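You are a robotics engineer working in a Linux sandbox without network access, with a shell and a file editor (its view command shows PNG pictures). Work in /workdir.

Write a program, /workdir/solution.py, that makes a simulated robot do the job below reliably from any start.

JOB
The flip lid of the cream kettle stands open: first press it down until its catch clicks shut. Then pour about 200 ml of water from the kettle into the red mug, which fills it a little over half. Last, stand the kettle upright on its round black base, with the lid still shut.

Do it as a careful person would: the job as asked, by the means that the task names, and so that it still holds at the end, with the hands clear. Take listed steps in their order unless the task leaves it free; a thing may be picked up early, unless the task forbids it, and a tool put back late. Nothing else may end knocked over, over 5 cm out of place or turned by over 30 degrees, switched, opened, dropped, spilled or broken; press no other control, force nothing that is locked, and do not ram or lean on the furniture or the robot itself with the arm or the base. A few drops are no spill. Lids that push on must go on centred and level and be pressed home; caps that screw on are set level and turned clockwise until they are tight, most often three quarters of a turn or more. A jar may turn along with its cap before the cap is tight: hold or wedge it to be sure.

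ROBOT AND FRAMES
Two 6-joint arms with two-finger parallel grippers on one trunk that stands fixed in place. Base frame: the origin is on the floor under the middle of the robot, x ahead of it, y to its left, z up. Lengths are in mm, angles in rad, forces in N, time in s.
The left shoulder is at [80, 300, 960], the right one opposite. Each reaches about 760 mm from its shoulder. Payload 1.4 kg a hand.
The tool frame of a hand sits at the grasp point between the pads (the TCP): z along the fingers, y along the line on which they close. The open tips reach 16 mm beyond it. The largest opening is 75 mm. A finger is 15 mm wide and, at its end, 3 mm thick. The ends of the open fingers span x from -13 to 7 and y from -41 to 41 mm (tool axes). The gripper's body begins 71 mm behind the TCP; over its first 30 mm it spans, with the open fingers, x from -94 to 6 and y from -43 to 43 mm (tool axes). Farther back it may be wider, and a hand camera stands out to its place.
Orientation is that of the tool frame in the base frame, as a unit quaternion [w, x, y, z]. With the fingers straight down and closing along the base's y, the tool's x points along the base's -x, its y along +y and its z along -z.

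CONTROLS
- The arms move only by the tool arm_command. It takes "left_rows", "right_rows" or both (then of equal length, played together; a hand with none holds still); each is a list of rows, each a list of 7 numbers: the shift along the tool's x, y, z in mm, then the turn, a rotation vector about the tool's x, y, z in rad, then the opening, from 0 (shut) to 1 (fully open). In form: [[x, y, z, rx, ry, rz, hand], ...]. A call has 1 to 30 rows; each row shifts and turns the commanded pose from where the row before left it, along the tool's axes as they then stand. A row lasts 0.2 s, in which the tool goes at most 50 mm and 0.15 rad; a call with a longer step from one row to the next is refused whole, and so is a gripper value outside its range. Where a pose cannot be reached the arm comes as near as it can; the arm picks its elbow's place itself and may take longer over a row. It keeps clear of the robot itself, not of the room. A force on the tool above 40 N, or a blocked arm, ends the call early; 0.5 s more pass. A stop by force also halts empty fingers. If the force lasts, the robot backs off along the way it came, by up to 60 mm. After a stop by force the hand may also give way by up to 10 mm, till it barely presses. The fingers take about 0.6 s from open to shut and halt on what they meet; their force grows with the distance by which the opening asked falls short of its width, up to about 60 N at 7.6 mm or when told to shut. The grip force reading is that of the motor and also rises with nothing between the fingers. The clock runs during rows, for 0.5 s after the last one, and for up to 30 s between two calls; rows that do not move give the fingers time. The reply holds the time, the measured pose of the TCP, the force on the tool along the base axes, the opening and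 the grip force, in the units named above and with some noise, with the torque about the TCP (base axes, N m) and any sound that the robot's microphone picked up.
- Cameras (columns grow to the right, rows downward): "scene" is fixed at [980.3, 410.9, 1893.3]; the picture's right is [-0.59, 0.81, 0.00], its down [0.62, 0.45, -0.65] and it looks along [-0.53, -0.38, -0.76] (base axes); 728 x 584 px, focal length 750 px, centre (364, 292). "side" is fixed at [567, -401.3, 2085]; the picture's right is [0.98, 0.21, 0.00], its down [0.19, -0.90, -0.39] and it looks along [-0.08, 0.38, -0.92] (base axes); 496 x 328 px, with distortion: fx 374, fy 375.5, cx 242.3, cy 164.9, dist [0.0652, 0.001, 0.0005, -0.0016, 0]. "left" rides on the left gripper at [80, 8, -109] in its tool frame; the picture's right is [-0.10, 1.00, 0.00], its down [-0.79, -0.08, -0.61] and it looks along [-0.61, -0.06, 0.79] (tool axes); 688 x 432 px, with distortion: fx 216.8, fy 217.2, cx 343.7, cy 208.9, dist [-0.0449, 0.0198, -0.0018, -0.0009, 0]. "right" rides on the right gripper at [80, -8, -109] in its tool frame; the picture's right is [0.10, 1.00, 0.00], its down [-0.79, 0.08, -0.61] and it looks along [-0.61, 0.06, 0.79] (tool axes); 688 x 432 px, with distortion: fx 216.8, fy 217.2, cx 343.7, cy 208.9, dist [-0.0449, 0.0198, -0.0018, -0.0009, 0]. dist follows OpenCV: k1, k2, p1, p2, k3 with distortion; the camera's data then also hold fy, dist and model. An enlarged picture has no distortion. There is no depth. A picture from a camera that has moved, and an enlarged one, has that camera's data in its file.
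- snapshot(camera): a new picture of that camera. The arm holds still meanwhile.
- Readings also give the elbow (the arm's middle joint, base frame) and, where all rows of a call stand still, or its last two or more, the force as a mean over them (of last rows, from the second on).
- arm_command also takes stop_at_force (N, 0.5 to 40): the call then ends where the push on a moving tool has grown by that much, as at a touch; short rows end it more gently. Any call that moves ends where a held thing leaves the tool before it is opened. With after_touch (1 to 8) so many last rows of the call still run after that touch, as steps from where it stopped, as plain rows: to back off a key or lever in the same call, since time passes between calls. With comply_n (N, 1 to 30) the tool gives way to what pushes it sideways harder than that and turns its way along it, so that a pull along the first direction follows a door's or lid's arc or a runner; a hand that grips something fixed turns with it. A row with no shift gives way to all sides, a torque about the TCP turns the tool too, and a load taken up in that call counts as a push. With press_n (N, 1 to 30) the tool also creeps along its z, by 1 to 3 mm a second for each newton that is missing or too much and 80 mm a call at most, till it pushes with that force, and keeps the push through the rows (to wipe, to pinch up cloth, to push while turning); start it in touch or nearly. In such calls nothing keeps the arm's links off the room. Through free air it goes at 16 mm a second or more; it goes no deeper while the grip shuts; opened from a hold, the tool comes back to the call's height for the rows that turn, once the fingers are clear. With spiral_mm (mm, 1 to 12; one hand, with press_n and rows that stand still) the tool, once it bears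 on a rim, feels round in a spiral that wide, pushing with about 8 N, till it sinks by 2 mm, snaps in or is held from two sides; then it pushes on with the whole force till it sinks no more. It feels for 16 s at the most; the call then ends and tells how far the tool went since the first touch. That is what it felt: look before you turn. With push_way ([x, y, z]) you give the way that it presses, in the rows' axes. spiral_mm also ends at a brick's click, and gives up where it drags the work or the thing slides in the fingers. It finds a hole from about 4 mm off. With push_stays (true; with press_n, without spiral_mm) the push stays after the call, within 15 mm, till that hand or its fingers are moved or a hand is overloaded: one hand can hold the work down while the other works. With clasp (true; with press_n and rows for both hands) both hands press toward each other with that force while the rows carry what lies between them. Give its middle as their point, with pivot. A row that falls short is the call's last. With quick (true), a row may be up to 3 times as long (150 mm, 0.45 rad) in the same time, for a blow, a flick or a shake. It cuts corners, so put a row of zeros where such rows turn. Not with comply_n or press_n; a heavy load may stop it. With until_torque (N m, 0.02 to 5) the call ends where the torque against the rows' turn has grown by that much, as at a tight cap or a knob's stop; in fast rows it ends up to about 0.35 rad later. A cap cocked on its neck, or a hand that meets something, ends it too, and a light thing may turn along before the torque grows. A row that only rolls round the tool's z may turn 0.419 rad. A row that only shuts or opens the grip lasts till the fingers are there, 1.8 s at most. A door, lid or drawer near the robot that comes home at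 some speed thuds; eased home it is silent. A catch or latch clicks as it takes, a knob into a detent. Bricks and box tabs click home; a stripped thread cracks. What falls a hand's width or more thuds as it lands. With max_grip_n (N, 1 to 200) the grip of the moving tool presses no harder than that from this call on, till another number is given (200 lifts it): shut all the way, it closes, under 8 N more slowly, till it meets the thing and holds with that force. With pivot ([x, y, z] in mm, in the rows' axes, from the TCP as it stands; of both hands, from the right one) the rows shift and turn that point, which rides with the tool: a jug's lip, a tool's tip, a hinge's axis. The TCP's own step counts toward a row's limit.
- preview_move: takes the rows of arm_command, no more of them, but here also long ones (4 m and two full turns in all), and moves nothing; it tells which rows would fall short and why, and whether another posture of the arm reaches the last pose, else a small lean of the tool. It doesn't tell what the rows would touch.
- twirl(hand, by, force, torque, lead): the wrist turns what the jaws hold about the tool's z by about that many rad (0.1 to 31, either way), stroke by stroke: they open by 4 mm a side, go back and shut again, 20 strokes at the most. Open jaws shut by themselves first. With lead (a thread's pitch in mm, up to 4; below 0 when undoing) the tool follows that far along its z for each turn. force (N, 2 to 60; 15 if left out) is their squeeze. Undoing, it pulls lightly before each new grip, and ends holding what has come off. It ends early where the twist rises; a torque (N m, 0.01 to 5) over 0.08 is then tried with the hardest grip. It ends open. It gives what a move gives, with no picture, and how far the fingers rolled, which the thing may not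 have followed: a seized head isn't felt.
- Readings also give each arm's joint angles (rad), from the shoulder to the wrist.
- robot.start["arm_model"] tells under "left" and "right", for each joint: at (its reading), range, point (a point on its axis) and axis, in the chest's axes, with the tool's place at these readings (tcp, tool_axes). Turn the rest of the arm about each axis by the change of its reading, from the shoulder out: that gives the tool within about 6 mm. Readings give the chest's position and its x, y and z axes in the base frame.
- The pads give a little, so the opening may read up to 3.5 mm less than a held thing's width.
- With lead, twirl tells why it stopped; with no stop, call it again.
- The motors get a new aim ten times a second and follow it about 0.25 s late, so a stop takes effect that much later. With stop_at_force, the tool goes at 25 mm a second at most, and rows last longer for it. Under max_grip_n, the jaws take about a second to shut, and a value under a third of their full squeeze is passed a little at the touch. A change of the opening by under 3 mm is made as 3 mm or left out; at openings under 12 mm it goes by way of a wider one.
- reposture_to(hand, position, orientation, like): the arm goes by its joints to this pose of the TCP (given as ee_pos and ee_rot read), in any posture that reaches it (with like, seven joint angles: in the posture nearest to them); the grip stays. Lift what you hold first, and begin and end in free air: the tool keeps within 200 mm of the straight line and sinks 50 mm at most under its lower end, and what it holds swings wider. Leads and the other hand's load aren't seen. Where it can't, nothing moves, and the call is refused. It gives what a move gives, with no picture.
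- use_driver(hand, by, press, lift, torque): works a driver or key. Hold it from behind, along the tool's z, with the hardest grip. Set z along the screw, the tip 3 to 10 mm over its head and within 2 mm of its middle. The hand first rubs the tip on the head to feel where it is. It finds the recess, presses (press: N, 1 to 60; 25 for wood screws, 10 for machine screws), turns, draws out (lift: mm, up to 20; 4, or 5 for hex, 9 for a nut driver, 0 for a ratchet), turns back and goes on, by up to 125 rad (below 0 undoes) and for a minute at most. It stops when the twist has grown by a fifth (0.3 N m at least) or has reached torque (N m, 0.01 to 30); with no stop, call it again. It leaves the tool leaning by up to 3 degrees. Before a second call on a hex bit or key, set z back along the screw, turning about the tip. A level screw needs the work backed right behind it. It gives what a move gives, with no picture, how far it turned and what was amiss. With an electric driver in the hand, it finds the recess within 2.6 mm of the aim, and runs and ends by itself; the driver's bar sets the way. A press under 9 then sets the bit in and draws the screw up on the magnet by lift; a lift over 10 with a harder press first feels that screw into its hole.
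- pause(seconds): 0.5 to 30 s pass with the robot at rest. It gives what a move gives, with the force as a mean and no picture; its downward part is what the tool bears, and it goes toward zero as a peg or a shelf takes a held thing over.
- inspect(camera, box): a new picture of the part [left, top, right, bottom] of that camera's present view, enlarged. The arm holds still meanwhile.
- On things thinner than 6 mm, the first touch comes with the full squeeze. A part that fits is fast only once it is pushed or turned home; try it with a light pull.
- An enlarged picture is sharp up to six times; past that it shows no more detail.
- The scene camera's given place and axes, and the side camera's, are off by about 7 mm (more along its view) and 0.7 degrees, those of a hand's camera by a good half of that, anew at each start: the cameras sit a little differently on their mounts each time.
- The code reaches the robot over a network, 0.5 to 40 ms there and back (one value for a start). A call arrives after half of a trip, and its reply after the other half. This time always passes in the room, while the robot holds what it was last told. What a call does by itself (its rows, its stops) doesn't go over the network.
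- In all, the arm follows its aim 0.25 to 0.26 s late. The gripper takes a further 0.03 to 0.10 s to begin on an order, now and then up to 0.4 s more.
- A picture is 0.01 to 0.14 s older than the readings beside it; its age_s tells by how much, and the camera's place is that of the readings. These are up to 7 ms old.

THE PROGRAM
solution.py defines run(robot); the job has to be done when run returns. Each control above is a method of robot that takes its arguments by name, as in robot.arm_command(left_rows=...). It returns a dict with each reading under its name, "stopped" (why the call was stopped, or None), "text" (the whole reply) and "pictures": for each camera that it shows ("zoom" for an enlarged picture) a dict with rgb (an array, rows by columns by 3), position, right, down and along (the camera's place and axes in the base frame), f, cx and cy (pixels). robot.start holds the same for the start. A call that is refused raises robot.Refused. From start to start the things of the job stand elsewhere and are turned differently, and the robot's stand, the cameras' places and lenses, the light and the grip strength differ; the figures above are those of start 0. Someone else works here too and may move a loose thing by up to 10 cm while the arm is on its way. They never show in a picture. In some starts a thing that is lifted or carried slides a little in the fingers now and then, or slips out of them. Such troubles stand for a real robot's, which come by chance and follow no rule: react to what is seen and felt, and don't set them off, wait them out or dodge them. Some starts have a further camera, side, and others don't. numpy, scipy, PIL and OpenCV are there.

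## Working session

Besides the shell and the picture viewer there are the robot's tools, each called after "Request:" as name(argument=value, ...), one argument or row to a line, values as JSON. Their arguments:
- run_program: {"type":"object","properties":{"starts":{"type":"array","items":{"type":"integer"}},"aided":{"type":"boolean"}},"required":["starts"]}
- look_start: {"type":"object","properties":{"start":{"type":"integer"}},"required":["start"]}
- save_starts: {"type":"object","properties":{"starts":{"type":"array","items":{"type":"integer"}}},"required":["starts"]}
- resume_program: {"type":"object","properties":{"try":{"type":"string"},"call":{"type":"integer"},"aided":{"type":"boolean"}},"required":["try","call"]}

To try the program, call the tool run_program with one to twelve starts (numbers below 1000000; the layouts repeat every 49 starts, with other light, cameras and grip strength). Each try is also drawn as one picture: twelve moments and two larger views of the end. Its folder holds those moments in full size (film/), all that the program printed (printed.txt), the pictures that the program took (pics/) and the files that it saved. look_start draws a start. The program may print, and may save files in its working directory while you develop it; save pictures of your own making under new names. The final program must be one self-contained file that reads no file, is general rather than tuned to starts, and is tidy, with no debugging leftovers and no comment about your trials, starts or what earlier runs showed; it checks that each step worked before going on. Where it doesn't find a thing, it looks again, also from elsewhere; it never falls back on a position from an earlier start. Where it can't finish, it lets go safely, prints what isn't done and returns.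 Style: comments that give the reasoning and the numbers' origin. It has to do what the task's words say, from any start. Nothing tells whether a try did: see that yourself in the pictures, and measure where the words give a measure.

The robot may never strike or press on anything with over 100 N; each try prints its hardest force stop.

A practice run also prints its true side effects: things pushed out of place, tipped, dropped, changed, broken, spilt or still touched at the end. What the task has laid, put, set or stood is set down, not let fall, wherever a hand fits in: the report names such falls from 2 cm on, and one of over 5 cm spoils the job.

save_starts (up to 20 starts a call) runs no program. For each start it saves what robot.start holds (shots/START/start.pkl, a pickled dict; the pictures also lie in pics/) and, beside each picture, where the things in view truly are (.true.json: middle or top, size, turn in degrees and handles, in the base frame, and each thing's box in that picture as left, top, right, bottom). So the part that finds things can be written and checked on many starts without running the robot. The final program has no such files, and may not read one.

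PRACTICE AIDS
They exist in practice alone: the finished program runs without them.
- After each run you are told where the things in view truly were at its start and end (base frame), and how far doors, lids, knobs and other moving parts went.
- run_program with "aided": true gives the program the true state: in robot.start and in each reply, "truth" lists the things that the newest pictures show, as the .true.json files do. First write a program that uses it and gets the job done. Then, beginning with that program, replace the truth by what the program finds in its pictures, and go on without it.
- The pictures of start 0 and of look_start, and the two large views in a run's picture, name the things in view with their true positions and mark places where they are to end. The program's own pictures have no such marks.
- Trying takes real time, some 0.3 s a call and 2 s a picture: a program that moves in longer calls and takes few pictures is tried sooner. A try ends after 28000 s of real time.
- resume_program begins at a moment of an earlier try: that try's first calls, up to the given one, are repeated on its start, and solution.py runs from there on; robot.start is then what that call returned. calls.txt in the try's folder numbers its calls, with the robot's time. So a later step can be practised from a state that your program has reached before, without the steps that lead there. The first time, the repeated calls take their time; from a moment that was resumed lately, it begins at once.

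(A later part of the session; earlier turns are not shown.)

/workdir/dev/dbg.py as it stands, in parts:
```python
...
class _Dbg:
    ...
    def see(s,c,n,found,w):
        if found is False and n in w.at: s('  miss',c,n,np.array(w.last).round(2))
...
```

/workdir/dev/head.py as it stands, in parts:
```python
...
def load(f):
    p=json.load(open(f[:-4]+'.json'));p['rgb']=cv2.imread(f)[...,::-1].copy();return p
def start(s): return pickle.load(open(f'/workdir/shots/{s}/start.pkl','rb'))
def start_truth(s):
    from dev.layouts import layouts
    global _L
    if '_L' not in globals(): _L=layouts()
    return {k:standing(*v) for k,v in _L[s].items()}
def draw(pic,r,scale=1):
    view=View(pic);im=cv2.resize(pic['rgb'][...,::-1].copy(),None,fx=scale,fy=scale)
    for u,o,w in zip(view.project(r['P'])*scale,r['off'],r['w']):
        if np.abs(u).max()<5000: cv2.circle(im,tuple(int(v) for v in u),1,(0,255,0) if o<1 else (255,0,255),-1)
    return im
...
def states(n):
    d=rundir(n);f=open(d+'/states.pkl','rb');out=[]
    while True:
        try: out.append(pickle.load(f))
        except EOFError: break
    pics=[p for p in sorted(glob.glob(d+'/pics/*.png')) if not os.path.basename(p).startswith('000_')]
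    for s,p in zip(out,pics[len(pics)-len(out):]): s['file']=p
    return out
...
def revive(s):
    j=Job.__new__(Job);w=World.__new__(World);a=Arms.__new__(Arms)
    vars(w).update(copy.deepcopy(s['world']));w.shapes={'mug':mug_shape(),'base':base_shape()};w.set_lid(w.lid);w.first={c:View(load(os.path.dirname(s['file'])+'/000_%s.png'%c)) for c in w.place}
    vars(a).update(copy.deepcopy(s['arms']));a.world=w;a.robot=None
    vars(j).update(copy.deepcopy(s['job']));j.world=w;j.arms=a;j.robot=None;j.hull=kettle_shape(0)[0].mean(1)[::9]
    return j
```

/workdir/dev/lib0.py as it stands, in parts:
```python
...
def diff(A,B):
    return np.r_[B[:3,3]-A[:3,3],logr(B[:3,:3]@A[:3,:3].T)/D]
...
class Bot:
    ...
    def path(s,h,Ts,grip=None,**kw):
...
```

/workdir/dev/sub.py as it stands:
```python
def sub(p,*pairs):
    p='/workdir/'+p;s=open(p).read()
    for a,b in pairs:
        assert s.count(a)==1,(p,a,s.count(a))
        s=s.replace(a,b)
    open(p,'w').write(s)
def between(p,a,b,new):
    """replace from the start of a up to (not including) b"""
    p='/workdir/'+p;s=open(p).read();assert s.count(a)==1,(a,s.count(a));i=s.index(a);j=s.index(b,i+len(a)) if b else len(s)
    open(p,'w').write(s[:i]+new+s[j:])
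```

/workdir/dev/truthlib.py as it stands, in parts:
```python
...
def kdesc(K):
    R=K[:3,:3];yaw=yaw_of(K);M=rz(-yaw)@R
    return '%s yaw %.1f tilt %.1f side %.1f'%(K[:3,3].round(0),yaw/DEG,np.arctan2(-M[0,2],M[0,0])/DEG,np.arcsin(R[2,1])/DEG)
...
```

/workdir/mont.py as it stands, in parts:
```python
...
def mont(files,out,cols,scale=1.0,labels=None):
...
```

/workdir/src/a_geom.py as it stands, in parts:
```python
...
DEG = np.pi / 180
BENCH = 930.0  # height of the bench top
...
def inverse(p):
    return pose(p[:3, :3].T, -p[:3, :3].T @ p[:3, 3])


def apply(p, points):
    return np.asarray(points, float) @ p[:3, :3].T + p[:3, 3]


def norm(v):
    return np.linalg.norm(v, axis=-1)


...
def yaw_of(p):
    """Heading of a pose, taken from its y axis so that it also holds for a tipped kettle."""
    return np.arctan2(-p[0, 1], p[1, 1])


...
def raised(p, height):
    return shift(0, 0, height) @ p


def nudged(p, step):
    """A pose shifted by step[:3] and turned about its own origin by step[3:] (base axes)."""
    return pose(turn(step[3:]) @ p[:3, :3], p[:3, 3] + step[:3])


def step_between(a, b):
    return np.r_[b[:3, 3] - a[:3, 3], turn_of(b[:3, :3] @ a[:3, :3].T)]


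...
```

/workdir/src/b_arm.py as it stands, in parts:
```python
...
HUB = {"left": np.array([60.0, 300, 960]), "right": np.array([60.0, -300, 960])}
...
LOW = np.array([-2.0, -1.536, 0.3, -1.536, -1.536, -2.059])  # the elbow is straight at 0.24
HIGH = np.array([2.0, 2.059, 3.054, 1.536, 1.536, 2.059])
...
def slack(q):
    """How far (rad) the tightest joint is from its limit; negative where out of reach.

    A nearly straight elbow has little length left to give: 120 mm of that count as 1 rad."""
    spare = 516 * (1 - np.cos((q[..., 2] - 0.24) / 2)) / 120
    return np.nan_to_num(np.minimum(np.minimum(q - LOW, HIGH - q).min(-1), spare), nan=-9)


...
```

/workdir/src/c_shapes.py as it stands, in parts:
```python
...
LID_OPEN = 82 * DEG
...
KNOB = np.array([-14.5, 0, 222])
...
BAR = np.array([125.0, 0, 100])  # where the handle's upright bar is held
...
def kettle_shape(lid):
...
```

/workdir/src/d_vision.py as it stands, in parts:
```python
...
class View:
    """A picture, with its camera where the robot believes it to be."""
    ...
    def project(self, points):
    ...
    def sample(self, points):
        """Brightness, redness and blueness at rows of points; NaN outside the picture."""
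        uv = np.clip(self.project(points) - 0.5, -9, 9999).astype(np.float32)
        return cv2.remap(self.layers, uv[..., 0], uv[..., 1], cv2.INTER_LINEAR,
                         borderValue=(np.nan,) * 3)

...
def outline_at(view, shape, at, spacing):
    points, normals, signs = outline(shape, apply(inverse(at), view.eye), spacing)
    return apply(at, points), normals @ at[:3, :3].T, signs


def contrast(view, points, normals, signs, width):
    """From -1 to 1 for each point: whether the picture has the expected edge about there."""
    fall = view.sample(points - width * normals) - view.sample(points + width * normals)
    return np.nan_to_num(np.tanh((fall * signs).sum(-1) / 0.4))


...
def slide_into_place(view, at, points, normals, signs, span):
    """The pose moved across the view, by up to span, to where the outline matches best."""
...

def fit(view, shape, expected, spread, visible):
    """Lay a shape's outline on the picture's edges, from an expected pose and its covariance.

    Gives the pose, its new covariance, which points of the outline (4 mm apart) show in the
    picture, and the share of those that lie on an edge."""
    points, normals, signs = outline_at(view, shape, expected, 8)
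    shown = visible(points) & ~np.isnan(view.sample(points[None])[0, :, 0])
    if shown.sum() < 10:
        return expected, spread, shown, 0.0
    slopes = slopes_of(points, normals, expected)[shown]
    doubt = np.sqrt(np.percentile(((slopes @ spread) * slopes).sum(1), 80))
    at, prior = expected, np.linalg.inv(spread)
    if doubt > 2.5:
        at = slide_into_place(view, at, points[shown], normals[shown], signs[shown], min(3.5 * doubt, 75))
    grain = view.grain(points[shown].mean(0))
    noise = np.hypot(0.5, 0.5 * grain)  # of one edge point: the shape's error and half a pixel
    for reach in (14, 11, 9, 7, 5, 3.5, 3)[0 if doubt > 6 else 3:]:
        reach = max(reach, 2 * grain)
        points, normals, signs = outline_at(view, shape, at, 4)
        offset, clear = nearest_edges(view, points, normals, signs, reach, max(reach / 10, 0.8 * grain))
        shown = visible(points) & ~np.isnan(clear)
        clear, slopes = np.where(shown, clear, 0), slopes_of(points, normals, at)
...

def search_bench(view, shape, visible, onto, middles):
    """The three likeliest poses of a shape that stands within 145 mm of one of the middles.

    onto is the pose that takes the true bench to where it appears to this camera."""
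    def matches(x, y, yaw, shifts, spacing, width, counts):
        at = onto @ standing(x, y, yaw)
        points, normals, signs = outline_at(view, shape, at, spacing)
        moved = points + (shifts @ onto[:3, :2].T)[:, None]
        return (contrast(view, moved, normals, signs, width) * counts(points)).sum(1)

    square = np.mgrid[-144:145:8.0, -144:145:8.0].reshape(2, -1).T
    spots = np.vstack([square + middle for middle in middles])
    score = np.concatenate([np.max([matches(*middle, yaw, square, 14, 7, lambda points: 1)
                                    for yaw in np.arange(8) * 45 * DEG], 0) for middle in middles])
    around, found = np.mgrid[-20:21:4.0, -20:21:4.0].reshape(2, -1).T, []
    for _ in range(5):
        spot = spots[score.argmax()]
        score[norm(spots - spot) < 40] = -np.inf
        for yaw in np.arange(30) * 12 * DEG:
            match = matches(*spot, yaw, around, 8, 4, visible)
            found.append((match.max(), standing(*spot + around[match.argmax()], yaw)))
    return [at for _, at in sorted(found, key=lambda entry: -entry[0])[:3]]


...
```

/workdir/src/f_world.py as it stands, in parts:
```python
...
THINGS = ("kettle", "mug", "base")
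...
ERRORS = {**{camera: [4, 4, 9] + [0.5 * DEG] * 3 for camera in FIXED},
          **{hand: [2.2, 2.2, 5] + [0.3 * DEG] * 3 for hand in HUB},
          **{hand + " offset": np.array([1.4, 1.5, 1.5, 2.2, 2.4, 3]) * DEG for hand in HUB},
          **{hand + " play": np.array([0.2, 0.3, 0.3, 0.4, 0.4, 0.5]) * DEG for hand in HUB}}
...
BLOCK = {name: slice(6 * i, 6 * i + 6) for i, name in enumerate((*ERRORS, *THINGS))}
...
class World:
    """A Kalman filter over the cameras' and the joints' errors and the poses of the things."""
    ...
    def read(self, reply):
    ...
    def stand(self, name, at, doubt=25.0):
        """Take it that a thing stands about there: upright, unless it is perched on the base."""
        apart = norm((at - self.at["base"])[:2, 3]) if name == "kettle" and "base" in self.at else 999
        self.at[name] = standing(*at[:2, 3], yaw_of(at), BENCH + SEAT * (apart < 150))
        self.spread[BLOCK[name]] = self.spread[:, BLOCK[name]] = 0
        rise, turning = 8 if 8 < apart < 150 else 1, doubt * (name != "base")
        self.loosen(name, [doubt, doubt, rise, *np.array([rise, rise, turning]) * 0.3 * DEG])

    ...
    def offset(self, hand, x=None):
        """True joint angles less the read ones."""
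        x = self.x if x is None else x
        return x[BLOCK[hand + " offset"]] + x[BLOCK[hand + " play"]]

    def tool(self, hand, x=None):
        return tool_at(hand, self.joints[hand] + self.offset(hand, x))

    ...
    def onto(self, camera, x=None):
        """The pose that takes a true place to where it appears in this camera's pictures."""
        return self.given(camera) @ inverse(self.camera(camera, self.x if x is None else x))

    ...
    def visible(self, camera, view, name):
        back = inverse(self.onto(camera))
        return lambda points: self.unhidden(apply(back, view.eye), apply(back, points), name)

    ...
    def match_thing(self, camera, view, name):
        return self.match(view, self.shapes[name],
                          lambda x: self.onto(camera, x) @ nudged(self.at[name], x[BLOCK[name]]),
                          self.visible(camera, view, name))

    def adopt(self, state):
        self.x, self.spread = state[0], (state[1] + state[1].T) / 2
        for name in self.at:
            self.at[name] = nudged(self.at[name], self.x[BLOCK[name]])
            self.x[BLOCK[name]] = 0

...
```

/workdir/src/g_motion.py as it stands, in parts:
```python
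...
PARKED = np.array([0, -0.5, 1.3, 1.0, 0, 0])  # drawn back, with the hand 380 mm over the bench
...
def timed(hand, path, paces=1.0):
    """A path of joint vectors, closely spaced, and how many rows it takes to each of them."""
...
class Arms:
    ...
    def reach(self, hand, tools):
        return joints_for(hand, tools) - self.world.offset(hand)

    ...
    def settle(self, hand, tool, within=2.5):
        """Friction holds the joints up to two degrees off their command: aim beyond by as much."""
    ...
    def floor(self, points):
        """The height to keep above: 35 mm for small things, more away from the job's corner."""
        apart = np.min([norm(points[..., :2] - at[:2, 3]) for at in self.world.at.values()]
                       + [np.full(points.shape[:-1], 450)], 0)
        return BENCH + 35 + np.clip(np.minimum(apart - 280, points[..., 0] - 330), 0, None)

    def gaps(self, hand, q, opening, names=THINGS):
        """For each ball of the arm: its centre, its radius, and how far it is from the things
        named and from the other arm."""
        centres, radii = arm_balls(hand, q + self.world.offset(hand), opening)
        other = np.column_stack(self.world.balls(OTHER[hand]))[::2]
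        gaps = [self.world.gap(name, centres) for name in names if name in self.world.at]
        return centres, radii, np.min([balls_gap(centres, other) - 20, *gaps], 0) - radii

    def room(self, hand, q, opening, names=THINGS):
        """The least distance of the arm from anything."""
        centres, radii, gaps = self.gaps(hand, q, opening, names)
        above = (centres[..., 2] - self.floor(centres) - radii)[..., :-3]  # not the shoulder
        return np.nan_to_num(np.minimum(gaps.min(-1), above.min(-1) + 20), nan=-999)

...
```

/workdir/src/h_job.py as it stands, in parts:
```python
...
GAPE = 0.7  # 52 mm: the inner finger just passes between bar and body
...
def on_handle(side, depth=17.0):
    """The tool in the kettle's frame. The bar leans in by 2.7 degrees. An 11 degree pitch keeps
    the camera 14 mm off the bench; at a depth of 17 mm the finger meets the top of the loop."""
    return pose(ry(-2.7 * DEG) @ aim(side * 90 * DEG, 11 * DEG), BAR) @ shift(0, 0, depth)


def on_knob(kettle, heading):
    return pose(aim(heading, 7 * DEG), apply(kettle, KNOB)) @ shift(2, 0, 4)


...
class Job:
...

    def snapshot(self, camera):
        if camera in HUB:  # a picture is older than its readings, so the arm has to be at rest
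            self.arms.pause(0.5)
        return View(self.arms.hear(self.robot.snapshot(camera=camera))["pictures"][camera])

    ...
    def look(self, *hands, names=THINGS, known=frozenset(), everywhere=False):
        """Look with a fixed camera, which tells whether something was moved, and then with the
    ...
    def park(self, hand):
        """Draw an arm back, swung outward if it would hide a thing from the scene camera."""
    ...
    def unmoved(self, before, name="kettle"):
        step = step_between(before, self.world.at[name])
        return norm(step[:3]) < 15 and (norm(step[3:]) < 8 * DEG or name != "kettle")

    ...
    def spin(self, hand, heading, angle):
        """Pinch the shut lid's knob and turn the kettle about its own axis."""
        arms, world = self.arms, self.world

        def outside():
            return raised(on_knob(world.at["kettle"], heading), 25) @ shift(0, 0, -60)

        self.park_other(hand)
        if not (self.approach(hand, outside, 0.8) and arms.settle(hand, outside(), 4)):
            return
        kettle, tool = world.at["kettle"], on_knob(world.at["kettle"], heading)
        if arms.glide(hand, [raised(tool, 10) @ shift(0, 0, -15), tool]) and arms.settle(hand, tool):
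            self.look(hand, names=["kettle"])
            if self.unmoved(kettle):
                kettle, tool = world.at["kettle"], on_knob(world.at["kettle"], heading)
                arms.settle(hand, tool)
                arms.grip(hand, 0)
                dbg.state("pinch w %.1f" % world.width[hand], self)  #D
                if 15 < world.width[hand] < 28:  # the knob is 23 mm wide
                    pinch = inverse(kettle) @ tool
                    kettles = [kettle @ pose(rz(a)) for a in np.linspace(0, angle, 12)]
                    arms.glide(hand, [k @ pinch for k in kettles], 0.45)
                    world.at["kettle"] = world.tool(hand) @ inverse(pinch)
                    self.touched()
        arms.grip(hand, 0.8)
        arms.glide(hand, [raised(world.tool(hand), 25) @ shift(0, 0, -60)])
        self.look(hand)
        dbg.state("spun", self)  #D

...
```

```bash
cd /workdir && python - <<'EOF'
exec(open('/workdir/dev/head.py').read())
S=states('35_37');s=S[-1];j=revive(s);w=j.world;a=j.arms
K=w.at['kettle'];print(kdesc(K),w.at['mug'][:3,3])
for d,h in((-65,30),(-45,0),(-35,0),(8,0),(21,0)):
    q=a.reach('right',raised(K@on_handle(1,d),h));print(d,slack(q),(q/DEG).round(),a.room('right',q,GAPE),a.room('right',q,GAPE,['mug']))
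EOF
sed -n 30,45p runs/035_start37/dbg.txt | cut -c1-150
```

```text
[523. -40. 928.] yaw -129.8 tilt 0.0 side -0.1 [ 494.71 -233.36  933.33]
-65 -0.2783639385151957 [ 54.  30.  67. 104. -76. 115.] 35.00764515158917 43.279870682495016
-45 0.11822417331656143 [ 51.  25.  81.  81. -77. 101.] 9.422521318816734 9.422521318816734
-35 0.19089474096556547 [ 49.  23.  84.  73. -77.  93.] 7.493846636978333 7.493846636978333
8 0.21653786744654502 [ 43.  16.  98.  36. -76.  62.] -0.7994544949295914 -0.7994544949295914
21 0.23400449815553204 [ 41.  15. 101.  27. -75.  55.] -8.75221099945336 -3.3067315813201503
121 125s pinch w 22.3 [520. -41. 929.] yaw 90.2 tilt 0.1 side 0.3
128 136s spun [523. -37. 930.] yaw -158.1 tilt -0.1 side 0.2
129 136s take ('right', 1) now -36.16 None
134 146s approach ['kettle'] [522. -36. 929.] yaw -158.7 tilt 0.0 side 0.2
149 155s grasp w 20.2 slid -0 [522. -36. 930.] yaw -159.1 tilt -0.0 side -0.0 grip [-1.5  2.6  1.1  0.2 -0.7  0.6]
149 155s set down 4 36 [0.59] [0.23]
151 163s    dq [ 0.  -0.3 -0.1  0.8  0.1 -0.3] model [ 0.   4.8  3.8 13.1 -1.6 -8.3] q [-51.  25.  96. -23.  12.  -7.]
154 164s carried [523. -40. 927.] yaw -129.8 tilt 0.1 side -0.4 off [-2.5  1.  -3.1  0.2  0.4  0.2] grip [-1.5  0.8  1.3  0.2 -0.8  0.4]
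160 170s let go [523. -41. 928.] yaw -129.7 tilt 0.1 side -0.0
161 170s take ('right', 1) now 0.23 None
162 175s SETBACK can't get hold of the kettle's handle
166 176s take ('right', 1) now 0.23 None
167 176s take ('right', 1) now 0.23 None
168 176s take ('right', 1) now 0.23 None
169 176s take ('right', 1) now 0.23 None
170 176s take ('right', 1) now 0.23 None
```

```bash
cd /workdir && sed -n '/poured/,$p' runs/035_start34/dbg.txt | cut -c1-175; echo; sed -n '1,/pour 68/p' runs/035_start36/dbg.txt | cut -c1-175
```

```text
176 134s poured scene 200 199 [ 405. -378. 1057.] yaw -135.8 tilt 65.4 side -0.1 grip [-3.   8.4  4.7  0.4 -1.4  3.1]
177 134s seat [ 140.7  696.4 -110.9]
177 134s base {('left', 1): np.float64(1.0), ('left', -1): np.float64(1.0), ('right', 1): np.float64(-36.16), ('right', -1): np.float64(-36.16)}
177 134s set down 207 1710 [0.87] [1.]
179 143s    dq [ 0.  -0.4  0.3 -0.3  0.2  0.1] model [ 0.   3.8  3.5 14.   1.7 -6.8] q [ 47.   9. 115. -10. -62.  18.]
182 144s carried [475.  38. 931.] yaw -110.8 tilt 0.1 side -1.2 off [-5.4 -1.9  1.3  0.3  1.2 -0.8] grip [-4.6 10.4  5.   1.4 -1.5  4.1]
188 150s let go [476.  38. 930.] yaw -107.1 tilt -0.3 side -0.1
189 150s take ('left', 1) now 1.00 None
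194 159s   miss left kettle [206.     0.29  19.46]
194 159s refit False
194 159s approach ['mug'] [475.  39. 930.] yaw -107.1 tilt -0.3 side -0.0
204 165s   miss left kettle [156.     0.44   2.14]
204 165s refit True
213 172s grasp w 20.4 slid 18 [473.  41. 930.] yaw -106.5 tilt -0.1 side 0.0 grip [ 0.5 -9.5 11.1  1.1 -0.8 -0.1]
219 177s   miss left kettle [236.     0.47   8.71]
219 177s refit True
219 177s let go [459.  42. 930.] yaw -104.9 tilt -0.1 side 0.0
220 177s   miss scene kettle [250.     0.19   3.3 ]
220 177s refit True
220 177s take ('left', 1) now 1.00 None
224 181s   miss left kettle [197.     0.81  30.94]
224 181s refit True
224 181s approach ['kettle', 'mug'] [461.  43. 930.] yaw -104.9 tilt -0.0 side -0.0
240 190s grasp w 20.4 slid 2 [470.  39. 930.] yaw -104.3 tilt -0.1 side 0.0 grip [-1.4 -2.4 -0.   0.1 -0.7 -1.4]
241 190s seat [ 70.2 284.6  16. ]
241 190s base {('left', 1): np.float64(1.0), ('left', -1): np.float64(1.0), ('right', 1): np.float64(-36.16), ('right', -1): np.float64(-36.16)}
243 199s    dq [-0.1  0.3 -0.2 -2.3 -0.   0.6] model [ 0.   3.2  2.2  2.5 -2.7 -7. ] q [-21.  31.  78.  -6.  61. -25.]
246 200s   miss scene kettle [219.     0.64  33.02]
247 200s carried [543. 312. 934.] yaw -46.9 tilt -0.6 side 0.2 off [  3.3 -10.8 -12.2   0.5   0.2  -1.9] grip [-2.7  2.1  4.6  0.1 -1.7 -0.6]
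247 200s seat [-4.9 11.5 12.2]
248 200s   miss scene kettle [243.     0.68  31.86]
249 200s seated? [-6.3 15.   5.5] lean 0.3 True
253 206s hop [538. 324. 943.] yaw -48.6 tilt 0.5 side -1.0 off [  5.1 -10.4  -2.6  -1.    0.4  -1.6] grip [-2.8  3.1  5.7  1.2 -1.7 -0.5]
253 206s seat [-2.1  0.8  2.6]
255 206s seated? [-1.4  1.9  2.5] lean 1.5 True
261 212s let go [538. 324. 941.] yaw -46.0 tilt 0.0 side -0.5
264 215s end [-2.7  1.3  4.5] [538. 324. 942.] yaw -45.9 tilt 0.1 side -0.4
266 215s seated? [-5.6 -2.   4.5] lean 0.6 False
267 215s lid edges 65 5

3 17s   miss scene mug [100.     0.57  30.61]
3 17s refit True
3 17s found [603. -52. 929.] yaw 176.9 tilt 0.1 side 0.2
3 17s lid plan 18 right True [ 0.75  0.63 -0.21] [-0.64  0.77 -0.  ]
7 23s approach ['base', 'kettle'] [598. -49. 928.] yaw 176.8 tilt 0.2 side 0.1
10 29s heard: : click
13 32s swept click=True [598. -49. 930.] yaw 176.8 tilt -0.0 side 0.0
14 32s lid edges 40 4
16 32s take ('right', 1) now -36.16 ('right', 15, 50)
20 40s approach ['kettle'] [598. -50. 930.] yaw 176.7 tilt 0.1 side 0.0
27 44s   miss right kettle [350.     0.26  30.92]
27 44s refit False
28 46s pinch w 22.0 [598. -50. 930.] yaw 176.6 tilt 0.1 side 0.0
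34 53s spun [597. -50. 930.] yaw -135.3 tilt -0.0 side -0.1
35 53s take ('right', 1) now -0.03 ('right', -15, 90)
39 59s approach ['kettle'] [596. -51. 930.] yaw -135.3 tilt 0.1 side -0.1
46 64s   miss right kettle [302.     0.36  27.88]
46 64s refit False
47 66s pinch w 22.1 [596. -51. 930.] yaw -135.3 tilt 0.1 side -0.1
53 75s spun [598. -54. 930.] yaw -48.6 tilt -0.2 side -0.2
54 75s take ('right', 1) now 0.74 None
59 81s approach ['kettle'] [597. -54. 929.] yaw -48.3 tilt -0.3 side -0.2
79 94s grasp w 20.3 slid -3 [596. -53. 930.] yaw -48.0 tilt -0.2 side -0.1 grip [-0.5  2.1 -1.3 -0.  -0.5 -0. ]
81 94s pour 0.092 234.0
83 102s    dq [-0.2  3.   2.6  8.4  2.   3.3] model [0.  2.3 3.3 8.9 1.3 0.2] q [ 22. -25. 110.  12. -68. -58.]
85 103s   miss right kettle [130.     0.36   3.68]
85 103s searched right kettle True [ 316. -409.]
86 103s slid 41 [ 314. -411. 1065.] yaw -139.0 tilt 63.1 side 3.1 grip [ -1.6 -11.3  34.5  10.3  -0.7   8.7]
86 103s SETBACK the kettle has slid in the fingers
87 108s set down 35 269 [0.8] [0.8]
89 115s    dq [ 0.  -0.3 -0.   0.7 -0.2 -0.3] model [ 0.   4.   2.4  1.5  0.  -8. ] q [  6.  42.  71. -23.  71.  -7.]
93 116s carried [501. -64. 932.] yaw -21.6 tilt 0.2 side -2.2 off [ 1.2 -3.9  2.1 -2.1  0.6 -1.6] grip [ -1.8 -12.7  35.2  12.3  -0.4   9.5]
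100 122s let go [501. -64. 928.] yaw -19.5 tilt -0.1 side -0.0
104 126s take ('right', 1) now 0.77 None
109 132s approach ['kettle'] [501. -64. 928.] yaw -19.5 tilt -0.1 side -0.0
124 141s grasp w 20.3 slid -6 [503. -65. 929.] yaw -18.5 tilt -0.1 side -0.0 grip [-0.2  3.3 -3.3 -0.  -0.5 -0.7]
126 141s pour 0.07 234.0
127 145s STOP right stopped in row 10 (right hand): the held thing left the tool; the commanded pose is now the measured one stopped in row 10 (right hand): the held thing lef
128 146s    dq [0. 0. 0. 0. 0. 0.] model [ 0.   4.3  3.2  8.6 -0.8 -6.3] q [ 11.  26.  58.  10.  39. -24.]
128 146s SETBACK the kettle has slipped out of the fingers
133 150s   miss scene kettle [370.     0.18  24.75]
133 150s refit False
133 150s searched scene kettle True [564. -55.]
135 155s let go [563. -56. 930.] yaw -4.3 tilt -0.1 side 0.2
139 159s take ('right', 1) now -36.16 ('left', -45, -30)
143 165s approach ['kettle'] [563. -55. 930.] yaw -4.3 tilt -0.2 side 0.1
157 176s pinch w 22.0 [563. -55. 929.] yaw -4.3 tilt -0.3 side 0.1
163 182s spun [568. -49. 930.] yaw -30.2 tilt -0.1 side -0.1
164 182s take ('right', 1) now 0.11 ('left', -65, -10)
168 185s approach ['kettle'] [568. -49. 930.] yaw -30.2 tilt -0.2 side -0.1
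175 190s pinch w 22.1 [568. -49. 930.] yaw -30.2 tilt -0.2 side -0.1
181 196s spun [570. -47. 930.] yaw -38.1 tilt -0.1 side -0.1
182 196s take ('right', 1) now 0.66 None
188 204s approach ['kettle'] [570. -47. 929.] yaw -38.1 tilt -0.2 side -0.1
204 215s grasp w 20.3 slid -2 [571. -48. 930.] yaw -37.2 tilt -0.1 side -0.0 grip [-0.5  2.5 -0.8 -0.1 -0.5 -0.3]
206 215s pour 0.098 234.0
208 223s    dq [0.3 2.8 3.3 7.9 1.  1. ] model [0.  2.2 3.2 8.3 1.3 0.7] q [ 22. -25. 111.  12. -69. -60.]
211 224s carried [ 318. -385. 1076.] yaw -127.3 tilt 64.8 side 1.0 off [ 1.4  0.4 -9.3 -0.5 -0.9 -1.3] grip [-1.2  4.9  1.5 -0.  -1.1  1.3]
221 230s pour 68.0 [0 0] [ 317. -385. 1067.] yaw -126.4 tilt 66.8 side 0.9 grip [-2.2  5.8  2.2 -0.1 -1.3  2. ]
```

```bash
cd /workdir && cat > t.py <<'EOF'
exec(open('dev/head.py').read())
ims=[];lab=[]
for run,cs in (('35_34',(193,203,211,218,223)),('35_36',(26,))):
    S=states(run)
    for c in cs:
        s=[s for s in S if s['calls']>=c and s['camera'] in HUB][0]
        j=revive(s);w=j.world;pic=load(s['file']);view=View(pic)
        shown,q,sur,state=w.match_thing(s['camera'],view,'kettle')
        print(s['calls'],shown.sum(),q,sur,(w.offset(s['camera'])/DEG).round(1),w.x[BLOCK[s['camera']]][:3],(w.joints[s['camera']]/DEG).round())
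        im=draw(pic,fit.last)
        P=outline_at(view,w.shapes['kettle'],w.onto(s['camera'])@w.at['kettle'],6)[0]
        for u in view.project(P):
            if abs(u).max()<3000: cv2.circle(im,tuple(int(x) for x in u),1,(255,128,0),-1)
        ims.append(im);lab.append(run+' %d'%s['calls'])
mont(ims,'v/a.png',2,1,lab)
p=None
for s in S:
    m=s['world']['at'].get('mug')
    if m is not None and (p is None or norm((m-p)[:2,3])>2.5): print(s['calls'],m[:2,3],yaw_of(m)/DEG);p=m
EOF
python t.py
```

```text
193 206 0.2912621359223301 19.45832920372031 [-1.1  1.3  2.3  0.9  0.1 -0.9] [ 0.6   0.01 -0.5 ] [-60.   3. 110. -12.  42. -12.]
203 156 0.4423076923076923 2.135458719991005 [ 1.3  3.1 -0.8  4.2  0.2  3.3] [-0.13 -0.2   0.87] [-56.  15. 108. -26.  36. -14.]
212 131 0.5725190839694656 7.645083653528355 [ 1.3  3.  -0.8  4.2  0.2  3.2] [-0.12 -0.2   0.83] [-56.  14. 108. -26.  37. -14.]
218 236 0.4745762711864407 8.7085684872013 [ 1.1  3.3 -1.3  4.2  0.2  3. ] [-0.17 -0.3   1.02] [-65.  -2. 116. -16.  46. -16.]
223 197 0.8071065989847716 30.936838578811454 [ 1.3  3.5 -1.   5.   0.8  2.8] [-0.33 -0.3   1.17] [-63.  -0. 114. -16.  43. -16.]
26 350 0.26285714285714284 30.921881532140116 [-1.8  1.   0.3  0.3  2.5  0.5] [-1.2   1.24 11.12] [ 29.  23.  74.  -2. -15.   1.]
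2 [ 447.36 -217.15] -37.87571874316622
4 [ 453.3  -211.96] -34.06679074883573
13 [ 448.46 -209.59] -34.111548913049596
34 [ 445.98 -210.07] -34.176631278924226
212 [ 443.4  -209.88] -33.900780420346415
```

View /workdir/v/a.png

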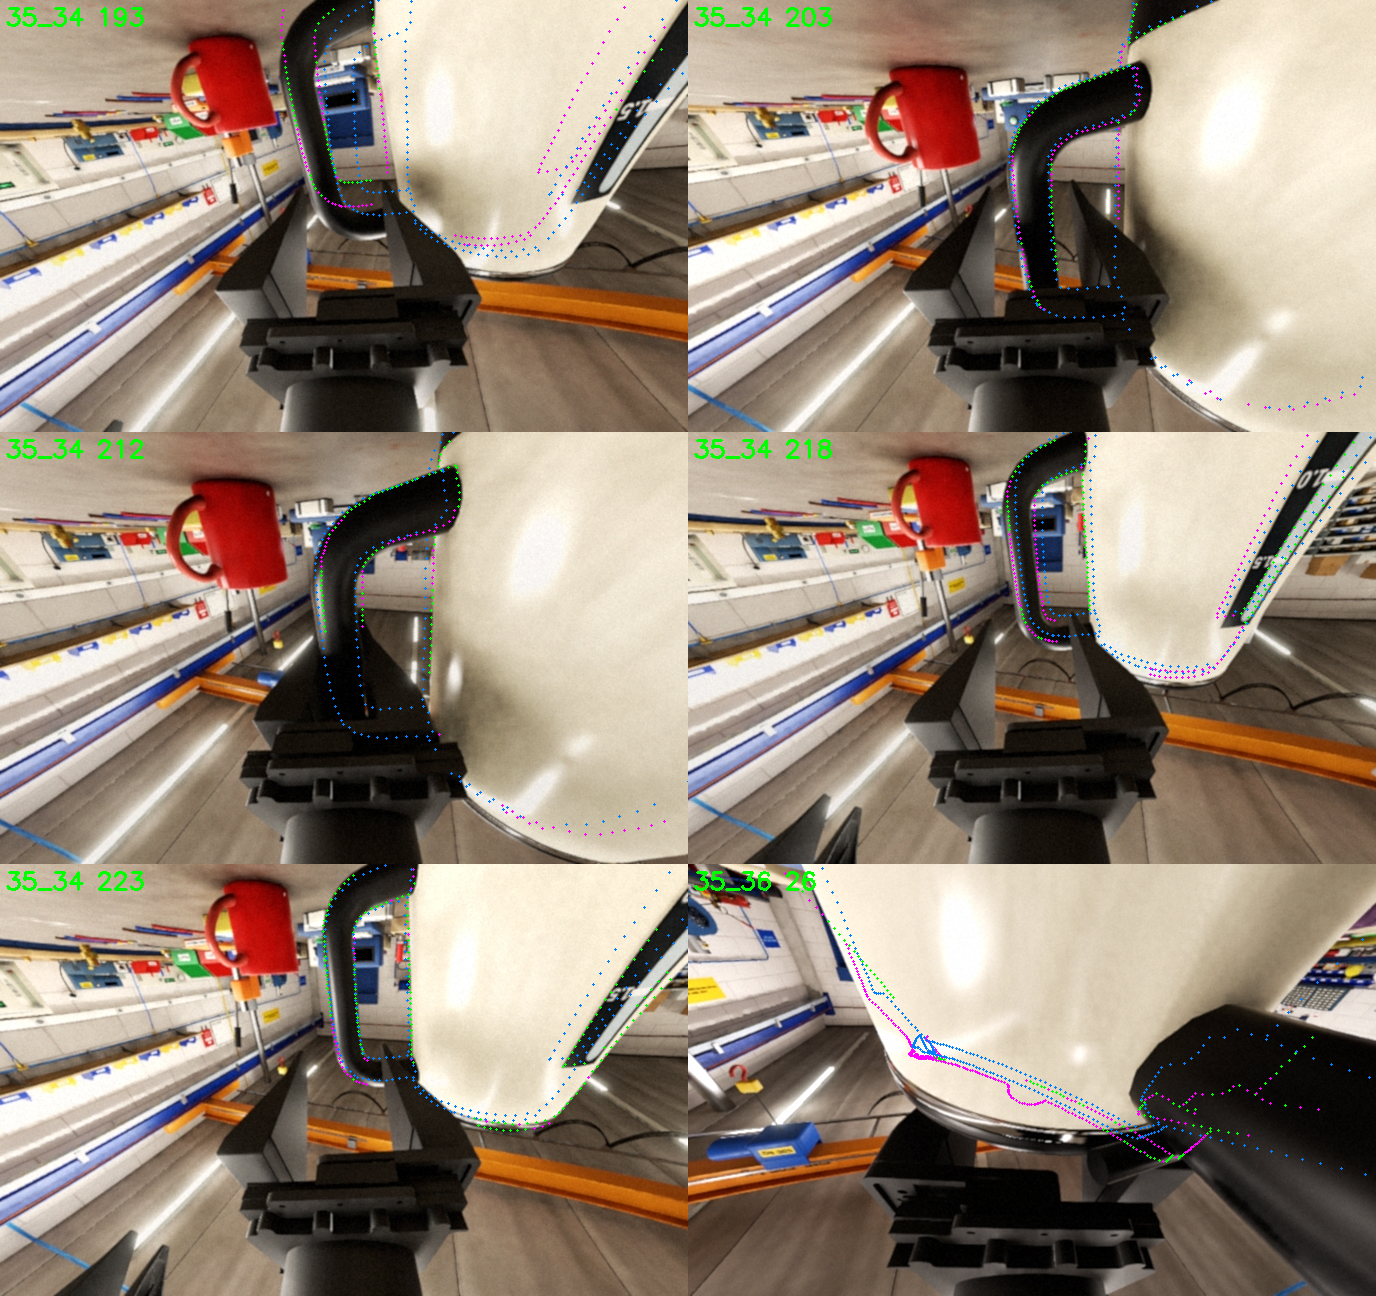

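```bash
cd /workdir && cat > t.py <<'EOF'
exec(open('dev/head.py').read())
class R: pass
for st in range(39):
    r=R();r.start=start(st)
    j=Job(r);w=j.world;a=j.arms
    for n,T in start_truth(st).items(): w.stand(n,T)
    out=[]
    def play(hand,path,paces=1.0,opening=None):
        fine,rows=timed(hand,[a.command[hand],*path],paces)
        g=a.gaps(hand,fine,1)[2]
        out.append('%s start %.0f min %.0f at %d/%d ball %d'%(hand,g[0].min(),g.min(),g.min(1).argmin(),len(fine),g.min(0).argmin()))
        a.command[hand]=w.joints[hand]=fine[-1];return True
    a.play=play
    t0={h:w.tool(h)[:3,3].round() for h in HUB}
    for h in HUB: j.park(h)
    if st in(36,) or any(int(o.split()[4])<40 for o in out): print(st,out,t0)
EOF
python t.py; ls runs/035_start36/film | head -3
```

```text
22 ['left start 43 min 36 at 2/37 ball 9', 'right start 99 min 70 at 16/37 ball 4'] {'left': array([301., 300., 886.]), 'right': array([ 301., -299.,  886.])}
36 ['left start 80 min 70 at 2/37 ball 9', 'right start 15 min -6 at 14/37 ball 4'] {'left': array([300., 302., 887.]), 'right': array([ 302., -302.,  886.])}
00_0s.png
01_63s.png
02_114s.png
```

```bash
cd /workdir && cat > t.py <<'EOF'
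exec(open('dev/sub.py').read())
between('src/g_motion.py','    def room(self, hand, q, opening, names=THINGS):',None,'''    def clearances(self, hand, q, opening, names=THINGS):
        """The least distance of the arm from the things, and from the bench."""
        centres, radii, gaps = self.gaps(hand, q, opening, names)
        above = (centres[..., 2] - self.floor(centres) - radii)[..., :-3]  # not the shoulder
        return np.nan_to_num(np.stack([gaps.min(-1), above.min(-1) + 20], -1), nan=-999)

    def room(self, hand, q, opening, names=THINGS):
        return self.clearances(hand, q, opening, names).min(-1)

    def go(self, hand, goal, opening=None):
        """Travel by the shortest of some random routes that keeps 30 mm from everything."""
        start, best = self.world.joints[hand], (-np.inf, None)
        wide = max(self.opening[hand], opening or 0)
        ends = self.clearances(hand, np.array([start, goal]), wide)
        t = np.linspace(0, 1, 13)[1:, None]
        for spread in (0, 0.15, 0.3, 0.3, 0.45, 0.45, 0.6, 0.6):
            count = 50 if spread else 1
            vias = start + np.sort(self.chance.random((count, 2, 1)), 1) * (goal - start)
            drawn_back = self.chance.random((count, 2, 1)) * min(1, 3 * spread)
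            vias += (PARKED - vias) * drawn_back * [0, 1, 1, 1, 0, 0]
            vias = np.clip(vias + self.chance.normal(0, spread, vias.shape), LOW + 0.1, HIGH - 0.1)
            routes = np.insert(np.tile([start, goal], (count, 1, 1)), [1, 1], vias, axis=1)
            q = routes[:, :-1, None] + t * np.diff(routes, axis=1)[:, :, None]
            q = q.reshape(count, -1, 6)
            gone = np.cumsum(norm(np.diff(q, axis=1, prepend=routes[:, :1])), 1)[..., None]
            # Near an end that is itself closer than that, the distance only has to grow: by
            # 40 mm a radian from the things, by 150 from the bench, which a hand may start below.
            need = np.minimum(ends[0] + [40, 150] * gone, ends[1] + 40 * (gone[:, -1:] - gone)) - 3
            short = (self.clearances(hand, q, wide) - need.clip(max=30)).min((1, 2)).clip(max=0)
            merit = short - gone[:, -1, 0]
            if merit.max() > best[0]:
                best = merit.max(), routes[merit.argmax(), 1:], short[merit.argmax()]
            if best[2] == 0:
                break
        dbg("go", hand, "spread", spread, "short %.0f" % best[2], ends.round().tolist()) if spread > 0.15 else 0  #D
        return best[2] > -12 and self.play(hand, best[1], 0.8, opening)
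''')
sub('src/h_job.py',('''            self.look(hand, names=["kettle"])
            if self.unmoved(kettle):
                kettle, tool = world.at["kettle"], on_knob(world.at["kettle"], heading)
                arms.settle(hand, tool)
                arms.grip''','''            self.look(names=["kettle"])
            if self.unmoved(kettle):
                arms.grip'''))
EOF
python t.py; cat > t.py <<'EOF'
exec(open('dev/head.py').read())
class R: pass
dbg=type('Q',(),dict(__call__=lambda s,*a:None,__getattr__=lambda s,n:(lambda *a,**k:None)))()
res=[]
for st in range(39):
  for lay in ([st] if st not in(22,36) else range(39)):
    r=R();r.start=start(st)
    j=Job(r);w=j.world;a=j.arms;a.chance=np.random.default_rng(lay)
    for n,T in start_truth(lay).items(): w.stand(n,T)
    def play(hand,path,paces=1.0,opening=None):
        fine,rows=timed(hand,[a.command[hand],*path],paces)
        c,rad,g=a.gaps(hand,fine,1)
        dx=400-c[...,0];dz=c[...,2]-BENCH
        bench=np.where((dx>0)&(dz>0),np.hypot(dx,dz),np.maximum(dx,dz))-rad
        res.append((st,lay,hand=='left',g[0].min(),g.min(),bench[0].min(),bench.min()))
        a.command[hand]=w.joints[hand]=fine[-1];return True
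    a.play=play
    try:
        for h in HUB: j.park(h)
    except Setback as e: print(st,lay,e)
res=np.array(res);print(res[(res[:,4]<np.minimum(res[:,3]-4,25))|(res[:,6]<np.minimum(res[:,5]-4,25))|(res[:,0]==res[:,1])&(res[:,0]==36)])
EOF
python t.py
```

```text
[[36.   36.    1.   80.03 69.65 10.01 10.01]
 [36.   36.    0.   15.01 15.01  9.1   9.1 ]]
```

```bash
cd /workdir && cat > dev/conv.py <<'EOF'
exec(open('dev/head.py').read())
from multiprocessing import Pool
def cases(run):
    S=states(run);out=[];last=-9
    for s in S:
        if s['camera'] in HUB and s['kind']=='snapshot' and not s['job']['hold'] and 'kettle' in s['world']['at']:
            j=revive(s);w=j.world;h=s['camera']
            d=norm(apply(inverse(w.at['kettle']),w.tool(h)[:3,3])-BAR);dk=norm(apply(inverse(w.at['kettle']),w.tool(h)[:3,3])-KNOB)
            if d<55 or dk<40: continue
            view=View(load(s['file']))
            shown,q,sur,state=w.match_thing(h,view,'kettle')
            if shown.sum()<60 or q<0.68 or sur>20: continue
            w.adopt(state)
            out.append((s['file'],h,{k:v for k,v in vars(w).items() if k not in('shapes','first')},q))
    return out
if __name__=='__main__':
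    runs=[os.path.basename(d).replace('_start','_') for r in ('030','032','035') for d in sorted(glob.glob('runs/%s_start*'%r))]
    with Pool(6) as p: C=sum(p.map(cases,runs),[])
    print(len(C));pickle.dump(C,open('dev/conv.pkl','wb'))
EOF
nproc; OMP_NUM_THREADS=1 python dev/conv.py
```

```text
2
160
```

```bash
cd /workdir && cat > dev/conv2.py <<'EOF'
exec(open('dev/head.py').read())
from multiprocessing import Pool
C=pickle.load(open('dev/conv.pkl','rb'))
SH={0.0:kettle_shape(0.0),LID_OPEN:kettle_shape(LID_OPEN)}
if len(sys.argv)>1: exec(open(sys.argv[1]).read())
def one(i):
    f,h,d,q0=C[i];view=View(load(f));rng=np.random.default_rng(i);res=[]
    for k in range(2):
        w=World.__new__(World);vars(w).update(copy.deepcopy(d));w.shapes={'kettle':SH[w.lid]}
        ref=w.onto(h)@w.at['kettle']
        sd=np.zeros(len(w.x))
        for n in (h,h+' offset',h+' play'): sd[BLOCK[n]]=ERRORS[n]
        sd[BLOCK[h]]*=0.5
        sd[BLOCK['kettle']]=[4,4,1,.3*DEG,.3*DEG,1*DEG]
        w.spread=np.diag(sd**2);e=rng.normal(size=len(sd))*sd*1.2
        w.x=w.x+e;w.adopt((w.x,w.spread))
        e0=step_between(ref,w.onto(h)@w.at['kettle'])
        t=time.process_time();ok=w.see(h,view,'kettle');t=time.process_time()-t
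        got=w.onto(h)@w.at['kettle']
        miss=norm(apply(got,BAR)-apply(ref,BAR));
        res.append((i,norm(e0[:3]),bool(ok),miss,w.last[1],q0,t))
    return res
with Pool(2) as p: R=np.array(sum(p.map(one,range(len(C))),[]))
ok=R[:,2]>0
print('n',len(R),'start err %.0f'%np.median(R[:,1]),'good',(ok&(R[:,3]<4)).sum(),'false',(ok&(R[:,3]>=4)).sum(),'false>8',(ok&(R[:,3]>=8)).sum(),'miss',(~ok).sum(),'time %.2f'%R[:,6].mean())
np.save('dev/conv_R.npy',R)
EOF
OMP_NUM_THREADS=1 python dev/conv2.py
cat > dev/v1.py <<'EOF'
def draw_into_place(view, at, points, normals, signs, spread):
    chance, root = np.random.default_rng(0), np.linalg.cholesky(spread)
    best = np.zeros((1, 6))
    for scatter, width in ((1.4, 7), (0.6, 5), (0.3, 3.6), (0.15, 3)):
        draws = np.resize(best, (1500, 6)) + chance.normal(0, scatter, (1500, 6))
        steps = draws @ root.T
        moved = points + steps[:, None, :3] + np.cross(steps[:, None, 3:], points - at[:3, 3])
        score = contrast(view, moved, normals, signs, width).mean(1) - 0.004 * norm(draws) ** 2
        best = draws[np.argsort(-score)[:25]]
    return nudged(at, root @ best[0])
import inspect as _i
_s=open('src/d_vision.py').read();_s=_s[_s.index('def fit('):_s.index('def search_bench')]
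exec(_s.replace("slide_into_place(view, at, points[shown], normals[shown], signs[shown], min(3.5 * doubt, 75))","draw_into_place(view, at, points[shown], normals[shown], signs[shown], spread)"))
EOF
OMP_NUM_THREADS=1 python dev/conv2.py dev/v1.py
```

```text
n 320 start err 32 good 187 false 77 false>8 35 miss 56 time 0.17
n 320 start err 32 good 243 false 73 false>8 20 miss 4 time 0.27
```

```bash
cd /workdir && sed -i "s/'miss',(~ok).sum(),/'worse q',(ok\&(R[:,4]<R[:,5]-0.1)).sum(),'miss',(~ok).sum(),/" dev/conv2.py && python - <<'EOF'
import numpy as np,pickle
np.set_printoptions(precision=2,suppress=True,linewidth=200)
R=np.load('/workdir/dev/conv_R.npy');C=pickle.load(open('/workdir/dev/conv.pkl','rb'))
ok=R[:,2]>0
print((ok&(R[:,4]<R[:,5]-0.1)).sum())
for r in R[ok&(R[:,3]>7)|~ok]: print(r,C[int(r[0])][0][-40:])
EOF
```

```text
9
[ 1.   70.65  1.   36.84  0.57  0.68  0.2 ] rkdir/runs/030_start16/pics/020_left.png
[ 2.   55.28  1.    7.48  0.67  0.68  0.2 ] rkdir/runs/030_start16/pics/055_left.png
[17.   52.38  1.    9.12  0.75  0.7   0.21] kdir/runs/030_start18/pics/090_right.png
[18.   46.66  1.    8.03  0.72  0.71  0.21] rkdir/runs/030_start18/pics/098_left.png
[19.   60.81  0.   76.69  0.29  0.72  0.18] rkdir/runs/030_start18/pics/113_left.png
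[22.   91.22  1.   10.12  0.85  0.84  0.34] kdir/runs/030_start19/pics/007_right.png
[23.   65.47  1.   11.72  0.56  0.77  0.21] kdir/runs/030_start19/pics/036_right.png
[38.   49.95  0.   44.25  0.44  0.72  0.17] kdir/runs/030_start22/pics/031_right.png
[40.   69.5   1.    7.78  0.86  0.84  0.28] kdir/runs/030_start22/pics/207_right.png
[40.   93.26  1.   10.59  0.83  0.84  0.32] kdir/runs/030_start22/pics/207_right.png
[43.   24.38  1.   12.68  0.66  0.82  0.27] rkdir/runs/030_start8/pics/044_right.png
[46.   85.52  1.   12.06  0.63  0.83  0.28] orkdir/runs/030_start8/pics/332_left.png
[53.   50.45  1.    8.97  0.78  0.73  0.25] kdir/runs/032_start23/pics/034_right.png
[55.   95.53  1.   18.45  0.58  0.85  0.35] kdir/runs/032_start23/pics/212_right.png
[68.   52.08  0.   75.9   0.34  0.73  0.22] rkdir/runs/032_start25/pics/039_left.png
[75.   21.72  1.   16.56  0.56  0.83  0.2 ] rkdir/runs/032_start25/pics/243_left.png
[81.   64.44  1.   11.93  0.79  0.73  0.21] kdir/runs/032_start27/pics/021_right.png
[83.   41.72  1.    8.97  0.68  0.79  0.2 ] kdir/runs/032_start27/pics/040_right.png
[84.   72.71  1.   43.72  0.65  0.74  0.25] kdir/runs/032_start27/pics/052_right.png
[89.   88.73  1.    7.45  0.88  0.88  0.26] kdir/runs/032_start28/pics/007_right.png
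[98.   44.27  1.    7.84  0.66  0.74  0.24] kdir/runs/032_start30/pics/035_right.png
[98.   57.82  1.    8.84  0.64  0.74  0.2 ] kdir/runs/032_start30/pics/035_right.png
[105.    93.89   1.    12.14   0.65   0.72   0.28] orkdir/runs/032_start8/pics/225_left.png
[109.    43.3    1.     7.73   0.7    0.78   0.26] rkdir/runs/035_start31/pics/040_left.png
[113.    37.87   1.     8.1    0.75   0.75   0.25] kdir/runs/035_start31/pics/247_right.png
[116.    88.01   1.     9.14   0.81   0.84   0.35] rkdir/runs/035_start32/pics/008_left.png
[118.    82.21   1.     7.56   0.88   0.87   0.34] kdir/runs/035_start32/pics/042_right.png
[126.    70.33   1.     7.72   0.85   0.84   0.32] kdir/runs/035_start34/pics/022_right.png
[126.    54.83   1.    13.21   0.69   0.84   0.22] kdir/runs/035_start34/pics/022_right.png
[130.    76.07   1.     7.69   0.88   0.88   0.26] kdir/runs/035_start35/pics/024_right.png
[133.    65.42   0.    46.41   0.     0.82   0.02] kdir/runs/035_start36/pics/022_right.png
[139.   105.07   1.    26.07   0.75   0.8    0.21] kdir/runs/035_start36/pics/145_right.png
[146.    63.63   1.     7.69   0.86   0.79   0.28] kdir/runs/035_start37/pics/022_right.png
[152.    51.23   1.     7.54   0.81   0.69   0.17] kdir/runs/035_start37/pics/119_right.png
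```

```bash
cd /workdir && cat > dev/v2.py <<'EOF'
def draw_into_place(view, shape, expected, spread, visible):
    chance, root = np.random.default_rng(0), np.linalg.cholesky(spread)
    best = np.zeros((1, 6))
    for scatter, width in SCHED:
        at = nudged(expected, root @ best[0])
        points, normals, signs = outline_at(view, shape, at, 8)
        shown = visible(points) & ~np.isnan(view.sample(points[None])[0, :, 0])
        if shown.sum()<3: break
        points, normals, signs = points[shown], normals[shown], signs[shown]
        draws = np.resize(best, (1500, 6)) + chance.normal(0, scatter, (1500, 6))
        steps = (draws - best[0]) @ root.T
        moved = points + steps[:, None, :3] + np.cross(steps[:, None, 3:], points - at[:3, 3])
        score = contrast(view, moved, normals, signs, width).mean(1) - PRI * norm(draws) ** 2
        best = draws[np.argsort(-score)[:25]]
    return nudged(expected, root @ best[0])
SCHED=eval(os.environ.get('SCHED','((1.4, 7), (0.7, 5), (0.35, 3.6), (0.15, 3))'));PRI=float(os.environ.get('PRI',0.004))
_s=open('src/d_vision.py').read();_s=_s[_s.index('def fit('):_s.index('def search_bench')]
exec(_s.replace("slide_into_place(view, at, points[shown], normals[shown], signs[shown], min(3.5 * doubt, 75))","draw_into_place(view, shape, expected, spread, visible)"))
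EOF
export OMP_NUM_THREADS=1; python dev/conv2.py dev/v2.py; SCHED='((1.3,7),(1,6),(0.5,4.5),(0.25,3.3),(0.12,2.5))' python dev/conv2.py dev/v2.py;  SCHED='((1.3,5),(0.8,4),(0.4,3),(0.2,2.5))' PRI=0.002 python dev/conv2.py dev/v2.py
```

```text
n 320 start err 32 good 247 false 70 false>8 17 worse q 6 miss 3 time 0.30
n 320 start err 32 good 245 false 74 false>8 16 worse q 9 miss 1 time 0.36
n 320 start err 32 good 246 false 71 false>8 12 worse q 2 miss 3 time 0.31
```

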